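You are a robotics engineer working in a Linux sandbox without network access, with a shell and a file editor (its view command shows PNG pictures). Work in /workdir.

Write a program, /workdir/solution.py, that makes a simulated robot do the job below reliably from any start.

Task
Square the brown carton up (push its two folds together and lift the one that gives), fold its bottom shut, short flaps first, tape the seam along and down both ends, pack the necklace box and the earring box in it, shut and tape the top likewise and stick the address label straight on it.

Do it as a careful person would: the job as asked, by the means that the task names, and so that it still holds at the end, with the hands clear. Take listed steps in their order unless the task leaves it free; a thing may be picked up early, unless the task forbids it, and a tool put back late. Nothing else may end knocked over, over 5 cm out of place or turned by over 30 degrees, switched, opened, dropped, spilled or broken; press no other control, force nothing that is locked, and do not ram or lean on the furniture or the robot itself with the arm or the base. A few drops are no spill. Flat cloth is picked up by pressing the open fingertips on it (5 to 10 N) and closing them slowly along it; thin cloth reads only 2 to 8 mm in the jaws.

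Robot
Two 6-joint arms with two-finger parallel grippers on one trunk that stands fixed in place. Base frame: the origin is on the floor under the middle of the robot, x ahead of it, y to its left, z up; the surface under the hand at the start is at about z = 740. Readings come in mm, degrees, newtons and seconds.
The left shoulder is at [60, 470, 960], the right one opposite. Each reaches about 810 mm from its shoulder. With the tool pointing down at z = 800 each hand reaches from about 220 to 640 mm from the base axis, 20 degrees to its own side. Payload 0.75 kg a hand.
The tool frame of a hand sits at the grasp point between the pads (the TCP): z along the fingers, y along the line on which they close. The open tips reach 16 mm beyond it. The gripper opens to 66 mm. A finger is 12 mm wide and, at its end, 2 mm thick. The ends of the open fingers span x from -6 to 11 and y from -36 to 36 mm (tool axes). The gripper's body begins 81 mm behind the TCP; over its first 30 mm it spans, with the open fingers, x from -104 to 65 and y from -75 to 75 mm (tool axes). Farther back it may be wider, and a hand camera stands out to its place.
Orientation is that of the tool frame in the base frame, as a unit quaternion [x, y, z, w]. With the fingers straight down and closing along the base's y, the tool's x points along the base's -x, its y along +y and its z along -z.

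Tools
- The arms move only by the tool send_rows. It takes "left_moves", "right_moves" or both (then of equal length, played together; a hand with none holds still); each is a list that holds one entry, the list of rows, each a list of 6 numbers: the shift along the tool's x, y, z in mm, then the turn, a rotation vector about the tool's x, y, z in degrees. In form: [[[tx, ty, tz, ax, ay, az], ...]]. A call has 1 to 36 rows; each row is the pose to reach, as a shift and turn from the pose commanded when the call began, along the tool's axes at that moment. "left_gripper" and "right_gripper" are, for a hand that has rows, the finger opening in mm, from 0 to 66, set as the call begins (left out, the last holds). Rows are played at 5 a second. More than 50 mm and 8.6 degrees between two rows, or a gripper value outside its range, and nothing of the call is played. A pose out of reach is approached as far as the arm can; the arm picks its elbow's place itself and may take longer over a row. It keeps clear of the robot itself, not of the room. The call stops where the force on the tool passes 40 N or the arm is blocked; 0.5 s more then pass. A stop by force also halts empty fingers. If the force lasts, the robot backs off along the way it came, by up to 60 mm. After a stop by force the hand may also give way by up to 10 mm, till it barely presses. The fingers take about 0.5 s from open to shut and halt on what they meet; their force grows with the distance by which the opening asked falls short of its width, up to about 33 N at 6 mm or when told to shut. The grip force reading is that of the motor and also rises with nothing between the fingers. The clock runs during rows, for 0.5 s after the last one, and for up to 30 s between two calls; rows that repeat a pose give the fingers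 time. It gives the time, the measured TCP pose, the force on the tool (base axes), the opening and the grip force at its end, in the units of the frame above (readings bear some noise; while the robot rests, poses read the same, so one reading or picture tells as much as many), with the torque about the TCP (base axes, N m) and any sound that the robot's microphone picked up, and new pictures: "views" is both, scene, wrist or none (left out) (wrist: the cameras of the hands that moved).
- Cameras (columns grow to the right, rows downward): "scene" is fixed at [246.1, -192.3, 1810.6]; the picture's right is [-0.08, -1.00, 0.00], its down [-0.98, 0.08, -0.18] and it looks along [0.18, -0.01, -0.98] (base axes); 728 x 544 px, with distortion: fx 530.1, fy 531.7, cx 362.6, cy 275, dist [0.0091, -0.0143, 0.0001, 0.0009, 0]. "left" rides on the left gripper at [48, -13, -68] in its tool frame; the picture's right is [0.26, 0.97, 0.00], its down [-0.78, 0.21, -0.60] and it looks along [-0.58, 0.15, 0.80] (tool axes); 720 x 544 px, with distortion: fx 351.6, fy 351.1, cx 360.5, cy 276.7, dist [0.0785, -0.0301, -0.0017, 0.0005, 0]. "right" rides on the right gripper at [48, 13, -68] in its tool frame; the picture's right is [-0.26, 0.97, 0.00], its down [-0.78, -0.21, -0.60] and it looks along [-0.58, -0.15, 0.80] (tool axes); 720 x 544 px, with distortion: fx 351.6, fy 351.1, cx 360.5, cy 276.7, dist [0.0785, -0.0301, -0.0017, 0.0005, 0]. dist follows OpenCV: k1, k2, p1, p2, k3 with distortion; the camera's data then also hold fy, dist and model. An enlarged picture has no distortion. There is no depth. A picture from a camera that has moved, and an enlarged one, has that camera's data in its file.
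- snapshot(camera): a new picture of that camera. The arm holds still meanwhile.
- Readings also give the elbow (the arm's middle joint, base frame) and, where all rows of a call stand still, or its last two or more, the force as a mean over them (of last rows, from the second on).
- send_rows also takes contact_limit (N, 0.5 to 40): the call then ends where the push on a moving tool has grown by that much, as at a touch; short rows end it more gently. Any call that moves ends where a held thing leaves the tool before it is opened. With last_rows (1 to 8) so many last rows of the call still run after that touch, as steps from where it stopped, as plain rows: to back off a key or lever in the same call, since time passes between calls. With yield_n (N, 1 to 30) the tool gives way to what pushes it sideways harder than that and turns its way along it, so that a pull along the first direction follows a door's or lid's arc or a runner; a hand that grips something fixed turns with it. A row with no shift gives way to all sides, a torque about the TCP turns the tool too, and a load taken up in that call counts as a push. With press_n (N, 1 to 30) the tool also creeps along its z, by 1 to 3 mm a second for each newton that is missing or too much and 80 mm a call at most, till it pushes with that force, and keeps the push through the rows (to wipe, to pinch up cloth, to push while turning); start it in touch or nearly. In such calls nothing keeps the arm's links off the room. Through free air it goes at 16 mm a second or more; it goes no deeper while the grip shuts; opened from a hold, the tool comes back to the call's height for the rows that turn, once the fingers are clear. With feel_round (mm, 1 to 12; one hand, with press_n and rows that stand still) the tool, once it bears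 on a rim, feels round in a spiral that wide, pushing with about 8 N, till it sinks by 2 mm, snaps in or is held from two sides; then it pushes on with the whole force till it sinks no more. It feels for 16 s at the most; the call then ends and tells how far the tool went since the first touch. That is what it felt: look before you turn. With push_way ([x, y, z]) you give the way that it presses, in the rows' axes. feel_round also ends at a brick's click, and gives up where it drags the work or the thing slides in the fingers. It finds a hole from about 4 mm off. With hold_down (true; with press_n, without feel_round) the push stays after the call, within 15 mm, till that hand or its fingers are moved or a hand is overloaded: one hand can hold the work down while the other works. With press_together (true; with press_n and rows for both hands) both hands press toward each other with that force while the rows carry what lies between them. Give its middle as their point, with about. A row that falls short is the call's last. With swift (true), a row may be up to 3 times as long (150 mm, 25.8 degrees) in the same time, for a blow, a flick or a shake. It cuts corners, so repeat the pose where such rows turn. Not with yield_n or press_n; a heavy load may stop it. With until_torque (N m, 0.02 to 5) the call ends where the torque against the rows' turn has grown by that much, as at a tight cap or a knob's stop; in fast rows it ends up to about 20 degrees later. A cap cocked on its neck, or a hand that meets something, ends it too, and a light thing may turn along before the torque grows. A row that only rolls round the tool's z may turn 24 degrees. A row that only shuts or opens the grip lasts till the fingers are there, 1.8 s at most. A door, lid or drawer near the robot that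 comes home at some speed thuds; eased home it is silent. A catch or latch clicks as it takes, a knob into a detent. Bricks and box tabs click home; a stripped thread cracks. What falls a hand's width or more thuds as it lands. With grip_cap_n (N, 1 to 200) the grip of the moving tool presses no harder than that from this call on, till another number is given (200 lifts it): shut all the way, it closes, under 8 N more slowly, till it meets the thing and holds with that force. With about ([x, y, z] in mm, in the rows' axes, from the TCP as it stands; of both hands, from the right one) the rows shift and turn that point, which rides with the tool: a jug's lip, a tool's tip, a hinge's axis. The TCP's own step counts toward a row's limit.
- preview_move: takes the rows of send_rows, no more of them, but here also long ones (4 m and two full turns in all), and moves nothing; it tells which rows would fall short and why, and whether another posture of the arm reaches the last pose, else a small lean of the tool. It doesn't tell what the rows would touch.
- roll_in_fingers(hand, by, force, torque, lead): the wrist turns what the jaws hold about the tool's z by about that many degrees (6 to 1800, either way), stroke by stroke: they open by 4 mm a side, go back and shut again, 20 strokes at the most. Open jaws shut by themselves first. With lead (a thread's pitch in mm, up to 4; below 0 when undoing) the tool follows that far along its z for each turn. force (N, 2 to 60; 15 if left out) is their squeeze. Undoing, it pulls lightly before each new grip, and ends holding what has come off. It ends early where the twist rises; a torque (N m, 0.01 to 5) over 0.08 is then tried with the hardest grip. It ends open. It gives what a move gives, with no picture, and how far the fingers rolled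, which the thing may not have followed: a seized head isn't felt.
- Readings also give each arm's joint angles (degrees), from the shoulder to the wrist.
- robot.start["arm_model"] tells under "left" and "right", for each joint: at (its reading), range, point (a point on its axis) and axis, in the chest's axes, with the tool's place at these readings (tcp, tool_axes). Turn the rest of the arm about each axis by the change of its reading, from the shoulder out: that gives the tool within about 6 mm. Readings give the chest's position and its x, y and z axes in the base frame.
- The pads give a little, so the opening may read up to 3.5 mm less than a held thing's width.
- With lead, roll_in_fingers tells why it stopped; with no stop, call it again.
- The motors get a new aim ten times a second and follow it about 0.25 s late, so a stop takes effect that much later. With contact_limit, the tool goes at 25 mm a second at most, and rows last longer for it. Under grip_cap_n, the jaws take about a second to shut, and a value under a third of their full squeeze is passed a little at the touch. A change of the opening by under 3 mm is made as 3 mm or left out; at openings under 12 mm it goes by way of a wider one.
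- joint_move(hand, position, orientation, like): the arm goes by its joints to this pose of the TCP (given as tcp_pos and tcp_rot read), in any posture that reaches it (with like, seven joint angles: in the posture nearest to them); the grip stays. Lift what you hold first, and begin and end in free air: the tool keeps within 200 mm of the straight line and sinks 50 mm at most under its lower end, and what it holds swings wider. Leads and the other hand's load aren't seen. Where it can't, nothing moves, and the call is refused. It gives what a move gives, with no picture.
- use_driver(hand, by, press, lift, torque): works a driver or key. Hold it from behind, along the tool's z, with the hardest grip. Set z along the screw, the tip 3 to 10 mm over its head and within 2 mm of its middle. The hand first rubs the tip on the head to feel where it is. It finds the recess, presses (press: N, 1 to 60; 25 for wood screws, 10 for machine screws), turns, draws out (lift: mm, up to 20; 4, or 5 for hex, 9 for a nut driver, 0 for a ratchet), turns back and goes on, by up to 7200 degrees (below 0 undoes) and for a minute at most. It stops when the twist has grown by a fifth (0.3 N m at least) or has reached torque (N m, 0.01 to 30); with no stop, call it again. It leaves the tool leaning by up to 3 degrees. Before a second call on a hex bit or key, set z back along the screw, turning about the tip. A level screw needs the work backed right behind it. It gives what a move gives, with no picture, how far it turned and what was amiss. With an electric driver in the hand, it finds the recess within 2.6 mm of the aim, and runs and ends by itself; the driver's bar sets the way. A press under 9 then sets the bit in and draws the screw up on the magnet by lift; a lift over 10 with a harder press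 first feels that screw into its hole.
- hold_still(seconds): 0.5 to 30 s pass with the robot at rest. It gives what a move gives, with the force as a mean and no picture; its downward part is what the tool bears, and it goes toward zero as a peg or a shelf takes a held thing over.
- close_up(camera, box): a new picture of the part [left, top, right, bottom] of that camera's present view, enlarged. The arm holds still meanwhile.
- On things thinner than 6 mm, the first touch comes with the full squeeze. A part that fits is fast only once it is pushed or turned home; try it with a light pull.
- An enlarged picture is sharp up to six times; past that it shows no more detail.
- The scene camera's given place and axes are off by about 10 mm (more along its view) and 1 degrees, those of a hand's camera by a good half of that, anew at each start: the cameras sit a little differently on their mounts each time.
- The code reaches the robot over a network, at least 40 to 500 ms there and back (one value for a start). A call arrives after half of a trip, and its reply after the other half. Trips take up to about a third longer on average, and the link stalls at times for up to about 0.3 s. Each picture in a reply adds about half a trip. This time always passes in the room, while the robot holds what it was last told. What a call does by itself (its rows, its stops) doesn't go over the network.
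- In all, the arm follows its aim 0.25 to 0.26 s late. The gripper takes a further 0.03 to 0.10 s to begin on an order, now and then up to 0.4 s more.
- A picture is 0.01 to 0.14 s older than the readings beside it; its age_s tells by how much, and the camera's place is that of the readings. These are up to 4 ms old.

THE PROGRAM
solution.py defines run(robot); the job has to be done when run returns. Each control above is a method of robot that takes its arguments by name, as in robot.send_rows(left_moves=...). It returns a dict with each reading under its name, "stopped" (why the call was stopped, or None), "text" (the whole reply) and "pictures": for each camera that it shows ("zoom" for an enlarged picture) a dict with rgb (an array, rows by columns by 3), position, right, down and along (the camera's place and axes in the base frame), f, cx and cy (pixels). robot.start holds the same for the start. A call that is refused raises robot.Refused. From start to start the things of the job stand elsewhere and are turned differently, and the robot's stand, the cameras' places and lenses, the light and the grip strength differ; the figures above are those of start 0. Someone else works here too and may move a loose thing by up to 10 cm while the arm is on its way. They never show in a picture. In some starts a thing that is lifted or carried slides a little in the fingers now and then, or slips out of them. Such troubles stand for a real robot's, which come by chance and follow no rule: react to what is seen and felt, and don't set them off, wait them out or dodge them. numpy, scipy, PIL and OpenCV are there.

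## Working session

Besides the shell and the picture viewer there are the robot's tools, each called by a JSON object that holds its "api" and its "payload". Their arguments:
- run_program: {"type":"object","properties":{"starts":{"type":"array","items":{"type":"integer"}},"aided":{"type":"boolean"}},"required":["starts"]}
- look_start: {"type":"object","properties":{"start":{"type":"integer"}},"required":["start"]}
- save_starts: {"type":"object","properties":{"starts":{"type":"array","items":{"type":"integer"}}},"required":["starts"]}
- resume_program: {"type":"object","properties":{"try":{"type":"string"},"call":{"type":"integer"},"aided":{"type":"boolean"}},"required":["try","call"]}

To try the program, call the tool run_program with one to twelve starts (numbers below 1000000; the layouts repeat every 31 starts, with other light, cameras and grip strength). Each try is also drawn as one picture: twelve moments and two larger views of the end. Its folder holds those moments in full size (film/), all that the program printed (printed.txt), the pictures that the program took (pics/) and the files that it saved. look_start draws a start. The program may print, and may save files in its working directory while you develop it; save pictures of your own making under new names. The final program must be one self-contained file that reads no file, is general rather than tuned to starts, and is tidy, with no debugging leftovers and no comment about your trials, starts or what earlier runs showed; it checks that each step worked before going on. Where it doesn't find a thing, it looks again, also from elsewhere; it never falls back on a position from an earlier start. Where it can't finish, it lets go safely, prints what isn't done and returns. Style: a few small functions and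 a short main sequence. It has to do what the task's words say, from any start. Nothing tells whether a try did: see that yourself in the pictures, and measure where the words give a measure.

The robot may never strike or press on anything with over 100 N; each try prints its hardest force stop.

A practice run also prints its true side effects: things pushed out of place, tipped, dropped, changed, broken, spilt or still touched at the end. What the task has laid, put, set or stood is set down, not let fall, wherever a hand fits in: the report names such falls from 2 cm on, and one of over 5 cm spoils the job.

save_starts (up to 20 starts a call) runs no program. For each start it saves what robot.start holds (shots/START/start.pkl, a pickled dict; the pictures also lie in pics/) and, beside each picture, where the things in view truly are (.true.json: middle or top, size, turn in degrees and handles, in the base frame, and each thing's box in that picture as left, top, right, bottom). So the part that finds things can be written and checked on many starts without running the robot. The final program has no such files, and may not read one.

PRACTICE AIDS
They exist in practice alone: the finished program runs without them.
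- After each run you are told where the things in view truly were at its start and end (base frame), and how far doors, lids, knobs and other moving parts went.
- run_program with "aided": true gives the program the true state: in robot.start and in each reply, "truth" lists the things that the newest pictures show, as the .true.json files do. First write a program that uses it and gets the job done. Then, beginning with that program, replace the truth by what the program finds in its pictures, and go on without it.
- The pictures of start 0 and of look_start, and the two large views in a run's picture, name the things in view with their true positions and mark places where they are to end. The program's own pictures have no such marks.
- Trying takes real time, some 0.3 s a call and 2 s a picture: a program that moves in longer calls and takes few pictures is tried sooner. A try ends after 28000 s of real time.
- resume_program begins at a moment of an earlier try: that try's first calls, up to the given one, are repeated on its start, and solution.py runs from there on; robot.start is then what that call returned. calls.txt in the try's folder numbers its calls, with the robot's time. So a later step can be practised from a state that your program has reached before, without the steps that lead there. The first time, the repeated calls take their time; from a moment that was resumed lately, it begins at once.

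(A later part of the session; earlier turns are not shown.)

```bash
cd /workdir && cat src/s8_a_carton.py
```

```text
# ---------------------------------------------------------------- where to work

def clearance(things, room):
    return gaps(skin([box for thing in things for box in thing.boxes()], 40), room).min()


def lack(have, need):
    return max(0, need - have)


def elbow_room(hand, pose, opening, room, touching=False):
    """How far a hand in the pose keeps from the room, less what it lacks in reach and in its joints' play."""
    return max((min(30, clearances(hand, q, opening, room, None, touching).min()) - lack(q[2], 30)
                - 3 * lack(min(joint_margin(q), q[4] - 10), 12) for q in postures(hand, *pose[:2])[:1]), default=-99)


def blend(thing, place, shares=(0, .33, .66, 1), lift=0):
    """The thing on its way to a place."""
    step = np.r_[place[:2] - thing.place[:2], wrap(place[2] - thing.yaw)]
    return [thing.placed(thing.place + step * share, lift) for share in shares]


def near(thing, place, within, turn):
    return norm(thing.place[:2] - place[:2]) < within and abs(wrap(thing.yaw - place[2])) < turn


def cheapest(cost, ideal, weights, *ranges):
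    """The place (x, y, yaw) from the ranges with the least sum of its cost and its weighted distance from the ideal."""
    places = np.array(list(itertools.product(*ranges)), float)
    distances, best = np.abs(places - ideal) @ weights, (np.inf, None)
    for k in np.argsort(distances):
        if distances[k] < best[0]:
            best = min(best, (distances[k] + cost(places[k]), k))
    return places[best[1]]


def choose_places(job):
    """Places for squaring the carton, for folding and taping it, for turning it over and for raising the tape gun."""
    flat, gun = job.carton, job.things['tape gun']
    job.gun_rest = gun.placed((job.front + 250, job.left_edge - 925, 0))
    stays = job.things['label feeder'].boxes() + job.gun_rest.boxes() + [job.leaflet]
    erect = flat.but(shear=90, R=np.eye(3)).resting()
    turns = somersault(erect.folded(range(4), 90))

    def squaring(place):
        carton = flat.placed(place)
        left = max(min(elbow_room('left', anchor(carton, swing, 18, 0, up), 0, stays + [PLATFORM]) for up in (0, 50)) for swing in (0, 12))
        return (3 * lack(min(left, elbow_room('right', notch(carton, 2, 12), 66, stays)), 12) + 4 * lack(clearance([carton, sheared(carton, 135)], stays), 20)
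                + 2 * lack(anchor(carton, 0, 0, 0)[0][0], job.front + 30) + 2 * lack(place[0], job.front + 100)
                + 2 * lack(720, norm(carton.at(-150, 0, 100)[:2] - shoulder('left')[:2])))

    def working(place):
        return 3 * lack(clearance([erect.placed(place)], stays), 40) + 3 * lack(place[0], job.front + 70)

    def packing(place):
        return working(place) + 4 * lack(622, norm(place[:2] - shoulder('left')[:2]))

    def turning(place):
        steps = [step.placed(place) for step in turns[::2]]
        hands = [elbow_room(hand, spindle(step, hand, 1, 0, 20), 66 * (hand == 'right'), stays) for hand in SIDE for step in steps[::5]]
        return 3 * lack(clearance(steps, stays), 25) + 3 * lack(min(hands), 10) + 3 * lack(place[0], job.front + 55)

    def raising(place):
        return 4 * lack(clearance([gun.placed(place)], [job.leaflet]), 25) + lack(place[0], job.front + 150)

    job.squaring_place = cheapest(squaring, (465, -200, -90), (.4, .1, .6), range(405, 501, 15), range(-360, -60, 10), range(-100, -59, 10))
    if near(flat, np.array([462, -220, -88]), 150, 13) and 425 < flat.place[0] < 500 and squaring(flat.place) < 10:
        job.squaring_place = flat.place
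    job.bottom_place = cheapest(working, (395, -85, -50), (1, .7, 4), range(355, 446, 10), range(-145, -20, 10), (-58, -50))
    job.top_place = cheapest(packing, (395, -40, -50), (1, .7, 4), range(345, 446, 10), range(-100, 0, 10), (-58, -50))
    job.turning_place = cheapest(turning, (410, -90, -86), (1, .3, 3), range(365, 456, 15), range(-210, -20, 15), (-86, -78))
    job.raising_place = cheapest(raising, (470, -460, 32), (1, 1, 1), range(410, 531, 15), range(-520, -440, 20), [32])
    square, turned = flat.placed(job.squaring_place), [step.placed(job.turning_place) for step in turns]
    hands = [('left', anchor(square, 6, 10, 0), 0), ('right', notch(square, 2, 12), 66),
             ('left', spindle(turned[-1], 'left', 1, 0, 20), 0), ('right', spindle(turned[-1], 'right', 1, 0, 20), 66)]
    cartons = blend(flat, job.squaring_place)[1:] + [sheared(square, 135)] + turned
    boxes = [box for hand, pose, opening in hands for q in postures(hand, *pose[:2])[:1] for box in arm_boxes(hand, q, opening)]
    job.keep_out = ([box.grown(15) for box in boxes + [box for carton in cartons for box in carton.boxes()]]
                    + [erect.placed(place).grown(45) for place in (job.bottom_place, job.top_place, job.turning_place)])


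# ---------------------------------------------------------------- the two small boxes

def item_grip(item, height=0, lean=16):
    return item.at(-4, 0, item.half[2] - 1) + Z * height, item.R @ aimed(0, 90 - lean)


def pick_item(job, name, leans=(16,)):
    bot = job.bot

    def planner(item):
        options = {(turn, lean): [item_grip(item.placed(item.place + [0, 0, turn]), height, lean) for height in (70, 28, 0)]
                   for turn in (0, 180) for lean in leans}
        return [Plan('left', options, 66, job.room(name), cost=lambda _, lean: lean / 2)]

    item, plan = engage(job, name, planner)
    bot.go('left', plan.poses[1])
    bot.settle('left')
    if not near(job.measure(item), item.place, 6, 5):
        raise Lost(f'the {name} has moved')
    bot.go('left', plan.poses[2], speed=8)
    bot.grip('left', 0, 12)
    if abs(bot.left.opening + 1 - 2 * item.half[1]) > 5:
        raise Trouble(f'the {name} is not between the fingers')
    item = job.things.pop(name).placed(item.place + [0, 0, plan.key[0]])
    bot.left.held = item.seen_from(*bot.left.pose)
    bot.go('left', plan.poses[0])


def holding(held, thing, height=0):
    """Tool pose that brings what is held to where the thing is, or above it."""
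    R = thing.R @ held.R.T
    return thing.centre + Z * height - R @ held.centre, R


def set_item_down(job):
    """Stand the box that the left hand holds on a free part of the table."""
    bot, held = job.bot, job.bot.left.held
    item = held.but(centre=Z * (TABLE + held.half[2]), R=np.eye(3))
    room = job.room()
    things = [box for thing in job.things.values() for box in thing.boxes()]

    def cost(place):
        there = item.placed(place)
        corners = there.skin()
        tight = (lack(clearance([there], job.keep_out), 5) + lack(clearance([there], things), 25)
                 + lack(corners[:, 0].min(), job.front - 8) + lack(job.left_edge + 15, corners[:, 1].max()))
        return 4 * tight + 2 * lack(min(elbow_room('left', pose, 66, room, True) for pose in (item_grip(there), holding(held, there))), 8)

    item = item.placed(cheapest(cost, (job.front + 110, job.left_edge - 50, -45), (.05, .05, .02),
                                range(job.front + 20, 660, 20), range(0, job.left_edge, 15), (45, 0, -45, -90, -135)))
    plan = Plan('left', {(): [holding(held, item, height) for height in (70, 20, 0)]}, 50, room)
    travel(bot, 'left', plan.joints[0], room)
    bot.go('left', plan.poses[1])
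    bot.settle('left')
    bot.go('left', plan.poses[2], speed=5)
    bot.grip('left', 66)
    bot.left.held = None
    leave(job, ['left'], item)


def clear_the_way(job):
    """Move the tape gun and the small boxes aside if they lie where the carton or the hands will need room."""
    if clearance([job.things['tape gun']], job.keep_out) < 0:
        bring_gun(job, job.gun_rest.place)
    job.gun_rest = job.things['tape gun']
    for name in sorted((item.name for item in ITEMS), key=lambda name: -job.things[name].centre[1]):
        if clearance([job.things[name]], job.keep_out) < -4:
            pick_item(job, name, (16, 32, 45))
            set_item_down(job)


def pack_item(job, name, side):
    """Lay a box in the carton beside the seam. It goes in tilted, so that the gripper clears the flaps."""
    bot = job.bot
    pick_item(job, name)
    held = bot.left.held

    def inside(carton):
        height = 2 * CARD + 1 + held.half[1] * sin(16) + held.half[2] * cos(16)
        return held.but(centre=carton.at(0, side * 29, height - TOP), R=carton.R @ rx(side * 16))

    def planner(carton):
        p, R = holding(held, inside(carton))
        poses = [(p + Z * 185, R @ ry(-14))] + [(p + Z * height, R) for height in (120, 40, 0)]
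        return [Plan('left', {(): poses}, 50, job.room())]

    carton, plan = engage(job, 'carton', planner)
    bot.go('left', plan.poses[1])
    bot.settle('left')
    bot.go('left', *plan.poses[2:], speed=8)
    bot.grip('left', 60)
    bot.left.held = None
    p, R = plan.poses[-1]
    bot.go('left', (p - R[:, 2] * 15, R), plan.poses[2], plan.poses[0], speed=10)
    job.withdraw()
    find_item(job, held.placed(job.measure(carton).place))
    if name not in job.packed:
        raise Lost(f'the {name} is not in the carton')


def shows_on_floor(job, colour):
    """Whether a fair patch of the colour is seen inside the carton."""
    carton = job.carton
    floor = carton.centre + area(-90, 90, -60, 60, 2 * CARD + 30 - TOP, 4) @ carton.R.T
    for view in (evidence.view for evidence in job.look_at(carton)):
        points = floor[in_sight(view.eye[0], floor, carton.boxes())]
        if len(points) and (view.sample(points[None], colour_maps(view.rgb)[colour]) > .8).sum() * 16 > 700:
            return True
    return False


def find_item(job, item):
    """See whether a box lies in the carton, or else where."""
    open_top = job.carton.lower[0]
    if not (open_top and shows_on_floor(job, item.colour)):
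        inside = job.find(item).seen_from(job.carton.centre, job.carton.R).centre
        if not open_top or (np.abs(inside) > job.carton.half).any():
            return
    job.packed.add(item.name)
    job.things.pop(item.name, None)


# ---------------------------------------------------------------- squaring the carton and standing it up

def drag_flat(job, share=1):
    """Slide the flat carton to its place under two pressing fingertips, or as far as they reach."""
    bot, force = job.bot, 7

    def press(carton, hand, x, z, dip, roll, height=0, force=0):
        point = np.r_[carton.at(x, 0, z)[:2], TABLE + 10 + height]
        return tip_at(point, aimed(heading(job.carton.at(x, 0, z) - shoulder(hand)), dip, roll), Z * force)

    def way(carton):
        return blend(carton, job.squaring_place, np.linspace(0, share, 4))

    def planner(carton):
        return [Plan(hand, {key: [press(carton, hand, *key, 40)] + [press(step, hand, *key) for step in way(carton)]
                            for key in itertools.product(xs, (-30, 30, -100, 100), (90, 75, 60, 50, 42), (0, 90, -90))},
                     0, job.room('carton'), cost=lambda x, z, dip, roll: (90 - dip) * (.3 if roll else .5) + abs(z) / 10)
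                for hand, xs in (('left', (-150, -90, -50)), ('right', (150, 110)))]

    try:
        carton, *plans = engage(job, 'carton', planner)
    except NoWay:
        if share < .4:
            raise
        return drag_flat(job, share * .55)
    steps = way(carton)
    for part, *bearing in ((steps[:1], 2, 0), (steps[:1], 0, force), (steps[1:], 0, force), (steps[-1:], 0, 0)):
        bot.follow({plan.hand: [press(step, plan.hand, *plan.key, *bearing) for step in part] for plan in plans},
                   speed=7, turn=3)
    return leave(job, SIDE, steps[-1], height=50)


def fold_frame(carton):
    """Middle of the lowest wall of a lying carton, on the table, and the way along it."""
    along = carton.R[:, 0]
    return np.r_[carton.centre[:2], TABLE] - along * WIDE / 2 * cos(carton.shear) + carton.R[:, 2] * 30, along


def sheared(carton, shear):
    """A lying carton at another shear, with its lowest wall where it was."""
    return carton.moved(carton.R[:, 0] * WIDE / 2 * (cos(shear) - cos(carton.shear)), np.eye(3)).but(shear=shear).resting()


def anchor(carton, swing, gap, force, height=0):
    """Left fingertips against the lower left fold. While they push, they also bear on the table."""
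    origin, along = fold_frame(carton)
    way = rz(swing) @ along
    return tip_at(origin - along * (LONG / 2 + 1 + gap) + Z * (height + 1), frame(way - Z, way), Z * 4 * (force > 0) - along * force)


def notch(carton, angle, gap=0, push=0, down=0):
    """Right hand, open, with the tip of its outer finger in the right fold, which has come round by the angle."""
    origin, along = fold_frame(carton)
    outward = along * cos(angle) + Z * sin(angle)
    point = origin + along * (LONG / 2 + gap) + Z * CARD + outward * WIDE
    return tip_at(point, frame(-along * sin(27) - Z * cos(27), -along), along * push + outward * down, -33)


def square_up(job):
    """Push the folds together and lift the right one round, well past square, since the card springs back."""
    bot = job.bot

    def planner(carton):
        first, room = max(2, carton.shear - 5), job.room('carton')
        lefts = {(swing,): [anchor(carton, swing, 20, 0, 50), anchor(carton, swing, 9, 0)] for swing in (-12, 0, 12, 24)}
        rights = [shifted(notch(carton, first, 13), Z * 50)] + [notch(carton, angle, 13) for angle in (first, 45, 90, 140)]
        return [Plan('left', lefts, 0, room, cost=lambda swing: abs(swing) / 4), Plan('right', {(): rights}, 66, room)]

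    carton, plan, _ = engage(job, 'carton', planner)
    first, left = max(2, carton.shear - 5), partial(anchor, carton, *plan.key)
    bot.follow({'left': [left(10, 0, 8), left(9, .1)],
                'right': [notch(carton, first, gap) for gap in (13, 6)]}, speed=6)
    bot.settle('right', .7)
    bot.follow({'left': [left(0, 4)], 'right': [notch(carton, first, 0, 1)]}, speed=3)
    for angles, speed in (([first] + list(range(5, 16, 5)), 4), (range(22, 41, 9), 8), (range(50, 91, 10), 10)):
        angles = [angle for angle in angles if angle >= carton.shear]
        pushes = np.interp(angles, (15, 40, 90), (16, 7, 3))
        if angles:
            bot.follow({'left': [left(0, max(push, 7)) for push in pushes],
                        'right': [notch(carton, angle, 0, push) for angle, push in zip(angles, pushes)]}, speed=speed)
    bot.go('right', notch(carton, 90, down=8))
    bot.go('left', left(15, 0, 10), left(25, 0, 60), left(80, 0, 130))
    bot.go('right', *(notch(carton, angle, down=8) for angle in range(100, 141, 10)), speed=8)
    bot.wait(5)
    bot.go('right', *(notch(carton, angle, down=(angle - 90) / 10) for angle in (130, 120, 110)), speed=8)
    bot.go('right', shifted(notch(carton, 110), Z * 30), speed=8)
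    leave(job, ['right'], *(sheared(carton, shear) for shear in (92, 66, 40, 10)), height=40)


def flap_grip(carton, side, depth, along, slant, flip):
    """Jaws on the free edge of a long flap."""
    hinge, axes = carton.flap(side, carton.upper[side])
    return carton.at(*hinge + axes @ [0, along, FLAP - depth]), carton.R @ axes @ rx(slant) @ frame(-Z, X * flip)


def move_by_flap(job, side, ways, slants):
    """Take the carton by a long flap with the right hand and move it along the best of the ways."""
    bot = job.bot

    def planner(carton):
        room, options = job.room('carton'), {}
        for way in ways(carton):
            tight = 2 * lack(clearance(way[1:-1], room[len(SURROUNDINGS):]), 20)
            for key in itertools.product((0, -20), slants, (1, -1)):
                options[(tight, way[-1], *key)] = ([flap_grip(way[0], side, -25, *key)] + [flap_grip(step, side, 11, *key) for step in way]
                                                   + [flap_grip(way[-1], side, -30, *key)])
        return [Plan('right', options, 44, room, cost=lambda tight, *_: tight)]

    carton, plan = engage(job, 'carton', planner)
    bot.go('right', plan.poses[1], speed=8)
    bot.settle('right')
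    bot.grip('right', 0)
    if not 1 < bot.right.opening < 6:
        raise Trouble('the flap is not between the fingers')
    bot.go('right', *plan.poses[2:-2], speed=12)
    bot.go('right', plan.poses[-2], speed=6)
    bot.grip('right', 30)
    bot.go('right', plan.poses[-1], speed=10)
    leave(job, ['right'], plan.key[1], height=30)


def stand_up(job):
    """Tip the lying carton onto its top flaps."""
    def ways(carton):
        for x, y in itertools.product({max(x, job.front + 70) for x in (385, 415)}, (-110, -160, -220, -280)):
            yield [step.but(R=step.R @ rx(-angle)).placed(step.place, lift).folded([1], bend) for angle, lift, bend in
                   ((0, 0, -8), (10, 55, -4), (25, 100, 0), (45, 120, 0), (65, 120, 0), (90, 100, 0), (90, 47, 0))
                   for step in blend(carton, np.array([x, y, max(carton.yaw, -88)]), [angle / 90])]

    move_by_flap(job, 1, ways, (-20, -10, 0, 10, 20))


def carry(job, place):
    move_by_flap(job, 3, lambda carton: [[carton] + blend(carton, place, lift=22) + [carton.placed(place)]], (-10, 0, 10, 20))


# ---------------------------------------------------------------- moving the carton between two hands

def clasp(job, way, grasp, keys, openings):
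    """Press on both short walls and move the carton through the poses of a way."""
    bot = job.bot

    def planner(carton):
        steps = way(carton)
        stages = [(steps[0], 20)] + [(step, 0) for step in steps] + [(steps[-1], 20)]
        rooms = [job.room('carton') + step.boxes() for step, _ in stages]
        return [Plan(hand, {key: [grasp(step, hand, *key, gap) for step, gap in stages] for key in keys[hand]},
                     openings[hand], rooms) for hand in SIDE]

    carton, *plans = engage(job, 'carton', planner)
    steps = way(carton)
    for part, gap, force, speed in ((steps[:1], 3, 0, 6), (steps[:1], 0, 12, 6), (steps[1:-1], 0, 12, 9),
                                    (steps[-1:], 0, 12, 6), (steps[-1:], 0, 0, 6), (steps[-1:], 20, 0, 8)):
        bot.follow({plan.hand: [grasp(step, plan.hand, *plan.key, gap, force) for step in part] for plan in plans},
                   speed=speed, turn=4)
    return steps[-1]


def on_end(carton, hand, R, z, gap, force):
    outward = -SIDE[hand] * carton.R[:, 0]
    return tip_at(carton.at(0, 0, z) + outward * (END + gap), R, outward * force)


def slide_shut(job, place):
    """Carry the carton level when its flaps give no hold."""
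    def grasp(carton, hand, slant, roll, gap, force=0):
        return on_end(carton, hand, aimed(carton.yaw + 180 * (hand == 'right') + slant[0], slant[1], roll), -5, gap + 3, force)

    slants = {'left': ((-40, 35), (-14, 60), (-25, 13), (0, 10)), 'right': ((-20, 35), (0, 60), (-20, 13), (0, 10))}
    keys = {hand: list(itertools.product(slants[hand], (0, 180))) for hand in SIDE}
    end = clasp(job, lambda carton: [carton] + blend(carton, place, lift=20) + [carton.placed(place)], grasp, keys,
                {'left': 0, 'right': 0})
    leave(job, SIDE, end)


def somersault(carton):
    """The carton, standing or lying on its side, on its way till it stands upside down."""
    first = 90 * carton.lying
    stages = ((20, 18), (45, 20), (70, 40), (90, 60), (110, 50), (135, 35), (160, 30), (180, 25), (180, 0))
    return [carton.but(R=carton.R @ rx(first - angle)).resting().moved(Z * lift, np.eye(3))
            for angle, lift in ((first, 0), (first, 15)) + stages[3 * carton.lying:]]


def spindle(carton, hand, flip, roll, gap, force=0):
    """The left fingertips as a fixed point to turn about; the open right hand as a chuck that turns the carton."""
    if hand == 'left':
        return on_end(carton, hand, aimed(carton.yaw, 13, roll), -13, gap + 3, force)
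    tilt = np.interp(carton.R[2, 2], (-1, -.9, .7, 1), (-10, -4, 3, 15))
    return on_end(carton, hand, carton.R @ ry(-tilt) @ frame(-X, Y * flip), -13, gap + 5 * abs(sin(tilt)), force)


def turn_over(job):
    keys = {'left': [(1, 0), (1, 180)], 'right': [(1, 0), (-1, 0)]}
    end = clasp(job, somersault, spindle, keys, {'left': 0, 'right': 66})
    leave(job, SIDE, *end.but(R=rz(end.yaw)).variants()[2::-1])


# ---------------------------------------------------------------- folding the flaps

def push_plan(job, carton, hand, side, stages, bearings, dips, room=()):
    """Closed fingertips through stages (the flap's angle; out, along and up on it), clear of the other hand's half."""
    outward = carton.R @ carton.wall(side)[1][:, 0]
    room = job.room('carton') + [Box(carton.centre - outward * 100 + Z * 200, frame(outward, Z), (260, 400, 200)), *room]
    first, last = stages[0][0], stages[-1][0]
    options = {(bearing, dip, roll): [tip_at(carton.on_flap(side, *stage), aimed(
        heading(-outward) + bearing, dip[0] + (dip[1] - dip[0]) * (stage[0] - first) / (last - first), roll)) for stage in stages]
        for bearing in bearings for dip in dips for roll in (0, 90, 180, -90)}
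    return Plan(hand, options, 0, [room + carton.folded([side], stage[0]).boxes() for stage in stages])


def fold_plan(job, carton, hand, side, last, along=0, room=()):
    angles = np.linspace(min(carton.upper[side], 45), last, 8)
    stages = [(angles[0], 27, along, 55)] + [(angle, CARD / 2, along, 55) for angle in angles]
    dips = ((45, 60), (55, 70), (60, 80)) if last > 100 else ((35, 45), (45, 55), (55, 65))
    return push_plan(job, carton, hand, side, stages, (-40, -20, 0, 20, 40, 55, 70), dips, room)


def fold_short_flaps(job):
    carton, *plans = engage(job, 'carton', lambda carton: [fold_plan(job, carton, 'left', 2, 122), fold_plan(job, carton, 'right', 0, 122)])
    push_flaps(job, plans)
    leave(job, SIDE, carton.folded(SHORT_FLAPS, 62), height=80)


def crimp(job, side):
    """Squeeze a short flap down toward its wall till the crease has set."""
    bot = job.bot

    def planner(carton):
        Q = carton.R @ rz(90 * side)
        options = {(y, lean, flip): [tip_at(carton.centre + Q @ [x, y, z], Q @ frame(-Z, X * flip) @ ry(-lean))
                                     for x, z in ((98, 109), (94, 16), (102, 16))]
                   for y in (-20, 0, 20) for lean in (0, 10, 20, -10, -20) for flip in (1, -1)}
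        return [Plan('right', options, 66, job.room('carton') + carton.folded([side], None).boxes())]

    carton, plan = engage(job, 'carton', planner)
    bot.go('right', *plan.poses[1:], speed=10)
    with suppress(Dropped):
        bot.grip('right', 14)
    bot.wait(12)
    bot.grip('right', 66)
    leave(job, ['right'], carton.folded([side], 88), height=95)


def spread_long_flaps(job):
    """Bend the long flaps outward, to make room for the gripper."""
    def planner(carton):
        return [push_plan(job, carton, hand, side, [(first, -24, 0, 105), (first, -24, 0, 58)] + [
            (angle, -10, 0, 58) for angle in np.linspace(first, -48, 4)[1:]], range(-90, 91, 30), ((55, 55), (65, 65), (75, 75)))
            for hand, side in zip(SIDE, LONG_FLAPS) for first in [carton.upper[side]]]

    carton, *plans = engage(job, 'carton', planner)
    push_flaps(job, plans)
    job.bot.follow({plan.hand: [shifted(plan.poses[-1], Z * 50 - carton.R[:, 1] * SIDE[plan.hand] * 12)] for plan in plans}, speed=10)
    leave(job, SIDE, carton.folded(LONG_FLAPS, -15), height=30)


def bear_down(job, force):
    """Have the left hand press on the carton where it is, and stay there."""
    p, R = job.bot.left.aim
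    job.bot.go('left', (p, R, wrench(Z * force, R @ [4, 0, 16])), speed=4)
    job.bot.left.busy = True


def seam_plan(job, carton):
    """The open left hand comes in over the flap that has sprung up and lands astride the seam, clear of the gun's way."""
    carton = carton.folded(range(4), 90)
    room = job.room('carton') + carton.boxes() + gun_room(carton, (15, 66, 25), (15, 110, 25))
    return Plan('left', {(bearing, dip, roll): [tip_at(carton.at(-70, y, TOP + z), aimed(carton.yaw + bearing, dip, roll))
                                                for y, z in ((16, 77), (16, 47), (8, 22), (0, 0))]
                         for bearing in (0, -15, -30) for dip in (38, 45, 52, 60) for roll in (0, 180)}, 66, room)


def shut_long_flaps(job):
    """Fold both long flaps and leave the right hand on its own."""
    def planner(carton):
        return [fold_plan(job, carton, 'left', 1, 92), fold_plan(job, carton, 'right', 3, 92, 12, seam_plan(job, carton).boxes())]

    carton, *plans = engage(job, 'carton', planner)
    push_flaps(job, plans)
    job.bot.right.busy = True
    rise(job.bot, ['left'], 80)
    job.things['carton'] = carton.folded([0, 2, 3], 90).folded([1], 45)


def hold_flaps(job):
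    """Leave the left hand holding both long flaps shut."""
    bot = job.bot
    carton, plan = engage(job, 'carton', lambda carton: [seam_plan(job, carton)])
    bot.go('left', *plan.poses[1:], speed=8)
    bear_down(job, 13)
    hands, bot.right.busy = ['right'] * bot.right.busy, False
    if not leave(job, hands, carton.folded(range(4), 90), height=80).shut:
        raise Trouble('the long flaps do not stay shut under the hand')
```

```bash
cd /workdir && cat src/s8_b_tape.py src/s9_main.py
```

```text
# ---------------------------------------------------------------- the tape gun

PADS = np.array([4, 0, 8.])
GUN_HELD = Gun().but(centre=PADS + ry(-53) @ [85, 18, 0], R=ry(-53))
AXLE = TOP + 12
WALL = END + 12
WAITING = (190, 105, 0, -150)


def gun_way(gun, raised, lean, height=0, spin=0):
    """The right hand on the handle, with the lying gun raised by so many degrees about its roller."""
    level = rz(gun.yaw)
    R = level @ ry(-lean) @ DOWN @ rz(spin)
    return gun.at(148, -18, 0) + level @ ry(raised) @ [-233, 0, 29] - R @ PADS + Z * (height - 29), R


def drag_gun(job, place, shares=(1,), spins=(0,)):
    """Take the lying gun by its handle and slide it to a place, or a share of the way. Gives it as it then lies."""
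    bot = job.bot

    def way(gun, share, spin):
        return [gun_way(step, 0, 0, 0, spin) for step in blend(gun, place, np.linspace(0, share, 4))]

    def planner(gun):
        options = {key: [gun_way(gun, 0, 0, height, key[1]) for height in (100, 35)] + way(gun, *key)
                   for key in itertools.product(shares, spins)}
        return [Plan('right', options, 66, job.room('tape gun'), cost=lambda share, spin: 25 * (1 - share) + spin / 30)]

    gun, plan = engage(job, 'tape gun', planner)
    bot.go('right', *plan.poses[1:3])
    bot.settle('right')
    bot.grip('right', 0)
    bot.grip('right', 0)
    if not 18 < bot.right.opening < 27:
        raise Trouble('the handle is not between the fingers')
    job.gun_home = job.gun_home or gun
    bot.go('right', *way(gun, *plan.key)[1:], speed=12, turn=4)
    job.things['tape gun'], = blend(gun, place, plan.key[:1])
    return job.things['tape gun']


def release_gun(job, *expected):
    job.bot.grip('right', 66)
    leave(job, ['right'], *expected, height=100)


def move_gun(job, place):
    release_gun(job, drag_gun(job, place, (1, .5, .25), (0, 180)))


def bring_gun(job, place):
    until(job, lambda: near(job.things['tape gun'], place, 25, 12), move_gun, place, tries=5)


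def flip_gun(job):
    """Stand a gun that lies on its wrong side up, spin it half round and lay it down again."""
    bring_gun(job, job.raising_place)
    gun = drag_gun(job, job.raising_place)
    steps = ([(15, 20), (30, 45), (42, 48), (62, 28), (62, 28, 30)] + [(62, 0, 60, spin) for spin in range(0, 181, 45)]
             + [(*step, 180) for step in ((62, 28, 30), (62, 28, 0), (38, 24, 0), (13, 10, 0), (0, 0, 0))])
    job.bot.go('right', *(gun_way(gun, *step) for step in steps), speed=10, turn=4)
    release_gun(job, *gun.placed(np.r_[gun.at(0, -36, 0)[:2], gun.yaw]).variants())


def hanging(gun):
    """The right hand with the gun hanging upright above where it was raised."""
    return gun_way(gun, 62, 66, 110)[0], gun_way(gun, 0, 37)[1]


def take_gun(job):
    """Stand the gun up on its roller, so that it comes to hang in the fingers at a slant."""
    bot = job.bot
    gun = drag_gun(job, job.raising_place)
    bot.go('right', *(gun_way(gun, *step) for step in ((15, 20), (30, 55), (42, 80), (50, 78), (62, 66))), speed=12, turn=4)
    bot.right.held = GUN_HELD
    del job.things['tape gun']
    bot.go('right', gun_way(gun, 62, 66, 50), hanging(gun), speed=10, turn=3)
    roll(job, WAITING, turn=3)


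def put_gun_down(job):
    bot, gun = job.bot, Gun().placed(job.raising_place)
    bot.go('right', hanging(gun), gun_way(gun, 62, 66, 40), speed=15, turn=3)
    bot.go('right', gun_way(gun, 62, 66), speed=6)
    bot.right.held, job.things['tape gun'] = None, gun
    bot.go('right', *(gun_way(gun, *step) for step in ((50, 72), (38, 66), (26, 45), (13, 20), (0, 0))), speed=10, turn=4)
    bot.go('right', *(gun_way(step, 0, 0) for step in blend(gun, job.gun_rest.place)[1:]), speed=12, turn=4)
    release_gun(job, job.gun_rest)


def see_gun_seat(job):
    """See how the gun has slid and turned in the plane between the fingers. It may be pried out of that plane a little."""
    arm = job.bot.right
    job.bot.settle('right')
    gun = arm.held.moved(*arm.pose)
    plane = gun.centre, gun.R @ rx(-90)
    evidences = [evidence.seen_from(*plane) for evidence in job.look_at(gun)]
    gun = gun.seen_from(*plane)
    pried = [gun.but(centre=gun.R @ (rz(angle) - np.eye(3)) @ [85, 18, 0], R=gun.R @ rz(angle)) for angle in (-5, -2.5, 0, 2.5, 5)]
    seen = best_fit(evidences, pried, 25, 15)
    if judge(evidences, seen.sketch(), seen.place)[0] < .3:
        raise Lost('the tape gun is not seen in the hand')
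    arm.held = gun.placed(seen.place).moved(*plane).seen_from(*arm.pose)


def seat_gun(job):
    """Where the gun waits, see its seat. If it hangs too crosswise to resist prying, tip the hand till it swings in."""
    arm = job.bot.right
    job.withdraw()
    see_gun_seat(job)
    for friction in (18, 24, 30):
        slant = np.degrees(np.arccos(arm.held.R[2, 0]))
        if slant < 38.5:
            return
        p, R = arm.aim
        axis = job.carton.R
        job.bot.go('right', (p, axis @ rx(34 - slant - friction) @ axis.T @ R), (p, R), turn=3)
        see_gun_seat(job)
        roll(job, WAITING, turn=3)


def roller_at(carton, held, x, z, tilt, y=0, force=(0, 0), lean=0):
    """Tool pose and load with the roller's axle at x, z of the carton, pushed back by a force along x and z."""
    G, force = carton.R @ rx(lean) @ ry(tilt) @ np.column_stack([-Z, -X, Y]), carton.R @ [force[0], 0, force[1]]
    grip = held.R.T @ (PADS - held.centre)
    lever = G @ (ROLLER - grip)
    prying = (cross(lever, force) + cross(G @ (held.middle - grip), -Z * held.weight)) @ G[:, 2] / 1000
    R = G @ rz(-4.5 * np.tanh(prying / .9) - .3 * prying) @ held.R.T
    return carton.at(x, y, z) - lever - R @ PADS, R, wrench(force, lever + R @ PADS)


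def gun_room(carton, *stations):
    return [box.moved(*roller_at(carton, GUN_HELD, *station)[:2]) for station in stations for box in GUN_HELD.boxes() + GRIPPER]


def roll(job, *stations, **pace):
    """Take the roller through stations, leaning where the arm's reach asks for it. Gives how often tape came off."""
    bot, before = job.bot, len(job.bot.sounds)

    def reachable(station):
        poses = [roller_at(job.carton, bot.right.held, *station, lean=lean) for lean in (0, 2, 4, 6, 9, 12, -3, -6)]
        return next((pose for pose in poses if joint_margin(inverse('right', pose, bot.right.goal)) > 2), poses[0])

    bot.go('right', *map(reachable, stations), **pace)
    return bot.sounds[before:].count('rip')


def park_gun(job):
    """Take the gun from wherever it is at the carton to where it waits."""
    arm, carton = job.bot.right, job.carton
    x, y, z = carton.R.T @ (arm.held.moved(*arm.aim).at(*ROLLER) - carton.centre)
    if x > END and y > -100:
        roll(job, (140, z + 3, 46), (145, 40, 36, -130), speed=10, turn=3)
    elif x < END:
        roll(job, (x - 12 * (x < -END), 90, 12, y), speed=10, turn=3)
    roll(job, WAITING, speed=12, turn=3)


def roll_on_wall(job, way, heights, tilt):
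    """Run the roller along a short wall, harder each time, till the tape is heard to come off."""
    heard = 0
    for force in np.array([9.5, 11, 12.5]) + min(job.retries, 3) * .7:
        push = (0, (way * force, 0))
        heard += roll(job, (way * WALL, heights[0], tilt), (way * WALL, heights[0], tilt, *push), speed=5)
        heard += roll(job, (way * WALL, heights[1], tilt, *push), (way * (WALL + 2), heights[1], tilt), speed=4)
        if heard >= 2:
            return
        roll(job, *((way * (WALL + 14), z, tilt) for z in heights[::-1]), speed=8)


def roll_on_top(job, first, last, tilts):
    """Land the roller, learn from the arm's give how far the gun stands out, and run it along the seam."""
    arm, push = job.bot.right, 10 + min(job.retries, 3)
    roll(job, (first, AXLE + 8, tilts[0]), speed=8)
    for force in (5, push, push, push):
        roll(job, (first, AXLE, tilts[0], 0, (0, force)), speed=5)
        early = arm.pose[0][2] - arm.aim[0][2] - 2
        if abs(early) > 4:
            arm.held = arm.held.moved(arm.held.R[:, 0] * early, np.eye(3))
        elif force == push:
            break
    roll(job, (last, AXLE, tilts[1], 0, (0, push)), speed=5)


def tape_far_half(job):
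    """With the flaps held at the near end, tape from the middle of the seam on and down the far wall."""
    if not job.carton.shut:
        shut_long_flaps(job)
    hold_flaps(job)
    take_gun(job)
    seat_gun(job)
    roll(job, (50, 100, 20, -90), (15, 95, 25), turn=3)
    roll_on_top(job, 15, 100, (25, 28))
    high = (42, 47, 37)[job.retries % 3]
    roll(job, (102, AXLE + 5, 30), (WALL + 4, AXLE + 3, 42), (WALL + 7, high, 50), speed=6, turn=3)
    roll_on_wall(job, 1, (high, 0), 50)
    park_gun(job)
    job.bot.left.busy = False
    if not leave(job, ['left'], job.carton, job.carton.folded(LONG_FLAPS, 43), height=80).shut:
        raise Trouble('the tape does not hold the flaps')


def steady_plan(job, carton):
    """The closed left hand on the flap beside the seam, clear of the gun's way up the near wall."""
    room = job.room() + gun_room(carton, (-140, 0, 0), (-122, 0, 8), (-122, 50, 8))
    return Plan('left', {(x, y, bearing, dip, turn): [tip_at(carton.at(x, y, TOP + z), aimed(carton.yaw + bearing, dip, turn)) for z in (32, 0)]
                         for x in (-50, -25, 0) for y in (25, 40, 55) for bearing in (-35, -50, -65) for dip in (35, 45, 55)
                         for turn in (0, 90, 180, -90)}, 0, room, cost=lambda x, y, *_: y / 2)


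def tape_near_half(job):
    """Tape up the near wall and along the seam, onto the first piece."""
    bot = job.bot
    if not bot.right.held:
        take_gun(job)
    seat_gun(job)
    carton, plan = engage(job, 'carton', lambda carton: [steady_plan(job, carton)])
    bot.go('left', plan.poses[1], speed=6)
    bear_down(job, 20)
    roll(job, (-30, 90, 0, -140), (-155, 70, 0, -60), (-150, 5, 0), turn=3)
    bot.settle('right')
    roll_on_wall(job, -1, (2, 53), 2)
    roll(job, (-134, 55, 2), speed=4)
    bot.left.busy = False
    bot.go('left', plan.poses[0], shifted(plan.poses[0], carton.R @ [-30, 110, 40]), speed=12)
    roll(job, (-135, 100, 8), speed=10)
    job.withdraw()
    with suppress(Lost):
        job.measure(carton)
    roll(job, (-88, 100, 10), speed=10)
    bot.settle('right')
    roll_on_top(job, -88, 30, (10, 15))
    park_gun(job)


def is_taped(carton, views, middle, along):
    """Whether tape is seen all along a stretch of the seam, given by its middle and half its run in the carton's frame."""
    points = carton.centre + (middle + np.multiply.outer(np.linspace(-1, 1, 9), along)[:, None]
                              + np.multiply.outer([-52, -44, 44, 52, -13, 13], Y)) @ carton.R.T

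    def rows(view):
        warmth = np.log(view.sample(points, cv2.GaussianBlur(view.rgb, (0, 0), 1)) + 15.) @ [1, 0, -1]
        in_view = view.sample(points, (~covered(view)).astype(np.uint8)).all(1)
        return in_view & (warmth[:, 4:].min(1) > np.median(warmth[:, :4], 1) + .2)

    return np.any([rows(view) for view in views], 0).all()


def bare_ends(job):
    """The halves of the seam, 1 the far and -1 the near one, that lack tape on top or down their wall."""
    carton, bare = job.carton, []
    if not carton.shut:
        return [1, -1]
    job.withdraw()
    views = [job.bot.view(camera) for camera in ('scene', *SIDE)]
    for way, hand in ((1, 'right'), (-1, 'left')):
        wall = np.array([way * END, 0, 28])
        job.peer(hand, carton.at(*wall), [carton.at(*wall) + rz(turn) @ carton.R @ X * way * 230 + Z * 220 for turn in (0, -20, -35, -50, -65)])
        views.append(job.bot.view(hand))
        if not (is_taped(carton, views, np.array([way * 48, 0, TOP]), X * 48) and is_taped(carton, views[-1:], wall, Z * 16)):
            bare.append(way)
    return bare


# ---------------------------------------------------------------- the label

def label_grip(label, bearing, dip, turn, gap=0, height=0):
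    """The left fingers above and below the free end of a label that lies level."""
    R = label.R @ ry(dip) @ aimed(bearing, 0, turn)
    return tip_at(label.at(-35, -bearing * .3, height) - R[:, 2] * gap, R)


def label_place(carton):
    return Label(carton.at(0, 38, TOP), carton.R)


def laying_plan(job, carton, bearing, turn):
    return Plan('left', {(): [label_grip(label_place(carton), bearing, 24, turn, 0, height) for height in (74, 38, 18, 8)]}, 0, job.room())


def peel_label(job):
    bot = job.bot

    def cost(bearing, turn):
        with suppress(NoWay):
            return lack(laying_plan(job, job.carton, bearing, turn).score, 5) + abs(bearing + 30) / 5
        return np.inf

    def planner(feeder):
        options = {key: [label_grip(feeder, key[0], 15, key[1], *back) for back in ((40, 0), (0, 0), (0, 15), (10, 60))]
                   for key in itertools.product((-45, -30, -15, 0, 15), (90, -90))}
        return [Plan('left', options, 30, job.room(), cost=cost)]

    feeder, plan = engage(job, 'label feeder', planner)
    bot.go('left', plan.poses[1], speed=6)
    bot.settle('left', .8)
    bot.grip('left', 0)
    bot.left.held, job.label_hold = Label(feeder.centre, feeder.R).seen_from(*bot.left.pose), plan.key
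    bot.go('left', plan.poses[2], speed=4)
    bot.go('left', plan.poses[3], speed=8)


def dab_plan(job, label, xs, room):
    return Plan('right', {key: [tip_at(label.at(x, 0, z), aimed(*key)) for x, z in [(xs[0], 33)] + [(x, 3) for x in xs]]
                          for key in itertools.product((20, 40, 60, 80), (60, 70, 80), (0, 90, 180, -90))}, 0, room)


def dab(job, label, plan, x, *stages):
    job.bot.go('right', *(tip_at(label.at(x, 0, z), aimed(*plan.key), Z * force) for z, force in stages), speed=7)


def lay_label(job):
    """Hold the label over its flap, dab its far end down and let go of it."""
    bot, (bearing, turn) = job.bot, job.label_hold
    carton, plan = engage(job, 'carton', lambda carton: [laying_plan(job, carton, bearing, turn)])
    for pose in plan.poses[1:]:
        bot.go('left', pose, speed=5)
        bot.settle('left')
    label, bot.left.held = label_place(carton), None
    job.label = label
    dabs = dab_plan(job, label, [30], job.room() + bulk(bot.left))
    travel(bot, 'right', dabs.joints[0], job.room(), 0)
    dab(job, label, dabs, 30, (5, 0), (0, 6))
    bot.grip('left', 10)
    back = -label.R @ rz(bearing) @ X
    bot.go('left', shifted(plan.poses[-1], back * 25), speed=4)
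    bot.go('left', shifted(plan.poses[-1], back * 70 + Z * 40), speed=8)
    job.withdraw(['left'])
    dab(job, label, dabs, 30, (33, 0))


def press_label(job):
    """Dab the label down from end to end and see that it lies straight."""
    label, xs = job.label, (38, 15, 0, -14, -28, -38)
    plan = dab_plan(job, label, xs, job.room())
    travel(job.bot, 'right', plan.joints[0], job.room(), 0)
    for x in xs:
        dab(job, label, plan, x, (17, 0), (5, 0), (0, 6), (17, 0))
    carton = leave(job, ['right'], job.carton, height=90)
    job.label = job.measure(label_place(carton))
    if not near(job.label, label_place(carton).place, 30, 8):
        raise Trouble('the label is not straight')
# ---------------------------------------------------------------- the job

def until(job, done, action, *arguments, tries=3):
    """Repeat an action till its result is seen."""
    for _ in range(tries):
        if done():
            return
        action(job, *arguments)
    if not done():
        raise Trouble(f'{action.__name__.replace("_", " ")} did not work')


def get_ready(job):
    for hand in SIDE:
        job.bot.jump(hand)
    job.things.clear()
    job.leaflet = calibrate(job.bot, 50 * job.retries)
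    job.fixed.append(job.leaflet)
    job.survey()


def make_room(job):
    choose_places(job)
    clear_the_way(job)


def bring_carton(job, place):
    until(job, lambda: not job.carton.lying, stand_up)
    within = (15, 5) if job.retries else (30, 9)
    until(job, lambda: near(job.carton, place, *within), carry if job.carton.upper[3] < 30 else slide_shut, place)


def square_carton(job):
    if job.carton.shear < 20:
        until(job, lambda: near(job.carton, job.squaring_place, 18, 7), drag_flat)
    until(job, lambda: abs(job.carton.shear - 90) < 12, square_up)


def shut_and_tape(job, place):
    bring_carton(job, place)
    if min(job.carton.upper[1::2]) < 30:
        until(job, lambda: min(job.carton.upper[::2]) > 50, fold_short_flaps)
        for side in SHORT_FLAPS:
            crimp(job, side)
            until(job, lambda: job.carton.upper[side] > 80, crimp, side)
    bare = bare_ends(job)
    if 1 in bare:
        tape_far_half(job)
    if -1 in bare:
        tape_near_half(job)
    if bare:
        put_gun_down(job)
        job.measure(job.carton)
        if bare_ends(job):
            raise Trouble('a part of the seam has no tape')


def turn_carton(job):
    if not job.carton.lying and not job.carton.lower[0]:
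        bring_carton(job, job.turning_place)
    until(job, lambda: job.carton.lower[0], turn_over)


def pack_boxes(job):
    for item, side in zip(ITEMS, (1, -1)):
        if item.name not in job.packed:
            bring_carton(job, job.top_place)
            until(job, lambda: max(job.carton.upper[1::2]) < -7, spread_long_flaps)
            pack_item(job, item.name, side)


def shut_top(job):
    job.gun_rest = job.gun_home
    shut_and_tape(job, job.top_place)


def put_gun_back(job):
    until(job, lambda: not job.things['tape gun'].upside_down, flip_gun)
    bring_gun(job, job.gun_rest.place)


def stick_label(job):
    if not job.label:
        if not job.bot.left.held:
            bring_carton(job, job.top_place)
            peel_label(job)
        lay_label(job)
    press_label(job)


STEPS = [('find the things', get_ready), ('make room', make_room), ('square the carton up', square_carton),
         ('fold and tape the bottom', lambda job: shut_and_tape(job, job.bottom_place)),
         ('turn the carton over', turn_carton), ('pack the two boxes', pack_boxes),
         ('fold and tape the top', shut_top), ('put the tape gun back', put_gun_back), ('stick the label on', stick_label)]


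def let_go(job):
    """End all pressing and take the hands away. What they carry stays in them."""
    bot = job.bot
    for hand, arm in bot.arms.items():
        bot.jump(hand)
        if arm.held and arm.opening < 15 and not isinstance(arm.held, Label):
            job.things[arm.held.name], arm.held = arm.held.moved(*arm.pose).variants()[0], None
        arm.busy = False
        if not arm.held and 1 < arm.opening < 60:
            with suppress(Trouble):
                bot.grip(hand, min(66, arm.opening + 35))
    for hand, arm in bot.arms.items():
        if isinstance(arm.held, Gun):
            park_gun(job)
        elif np.abs(arm.goal - WATCH[hand]).max() > 5:
            with suppress(Trouble):
                bot.go(hand, shifted(arm.aim, -25 * arm.aim[1][:, 2] * (not arm.held)), speed=8)
            with suppress(Trouble):
                rise(bot, [hand], 120 if arm.held else 70)
    job.withdraw()


def put_down(job):
    """Lay down the tape gun or a box that a hand still carries."""
    if job.bot.right.held:
        put_gun_down(job)
    if isinstance(job.bot.left.held, Item):
        set_item_down(job)


def recover(job):
    """After a mishap, free the hands and find everything again."""
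    let_go(job)
    for name in ('carton', 'tape gun'):
        if name in job.things:
            job.find(job.things[name])
    for item in [thing for thing in job.things.values() if isinstance(thing, Item)]:
        find_item(job, item)
    put_down(job)
    if job.gun_home:
        put_gun_back(job)


def attempt(job, step, most=6):
    for job.retries in range(most):
        try:
            if job.retries:
                recover(job)
            return step(job)
        except Trouble as trouble:
            if job.retries == most - 1:
                raise
            print(f'Trying again: {trouble}.')


def run(robot):
    job = Job(robot)
    for done, (_, step) in enumerate(STEPS):
        try:
            attempt(job, step)
        except Exception as trouble:
            for action in (let_go, put_down):
                with suppress(Trouble):
                    action(job)
            print(f'Stopped: {trouble}. Not done: {", ".join(what for what, _ in STEPS[done:])}.')
            return
    print('The carton is packed, taped and labelled.')
```

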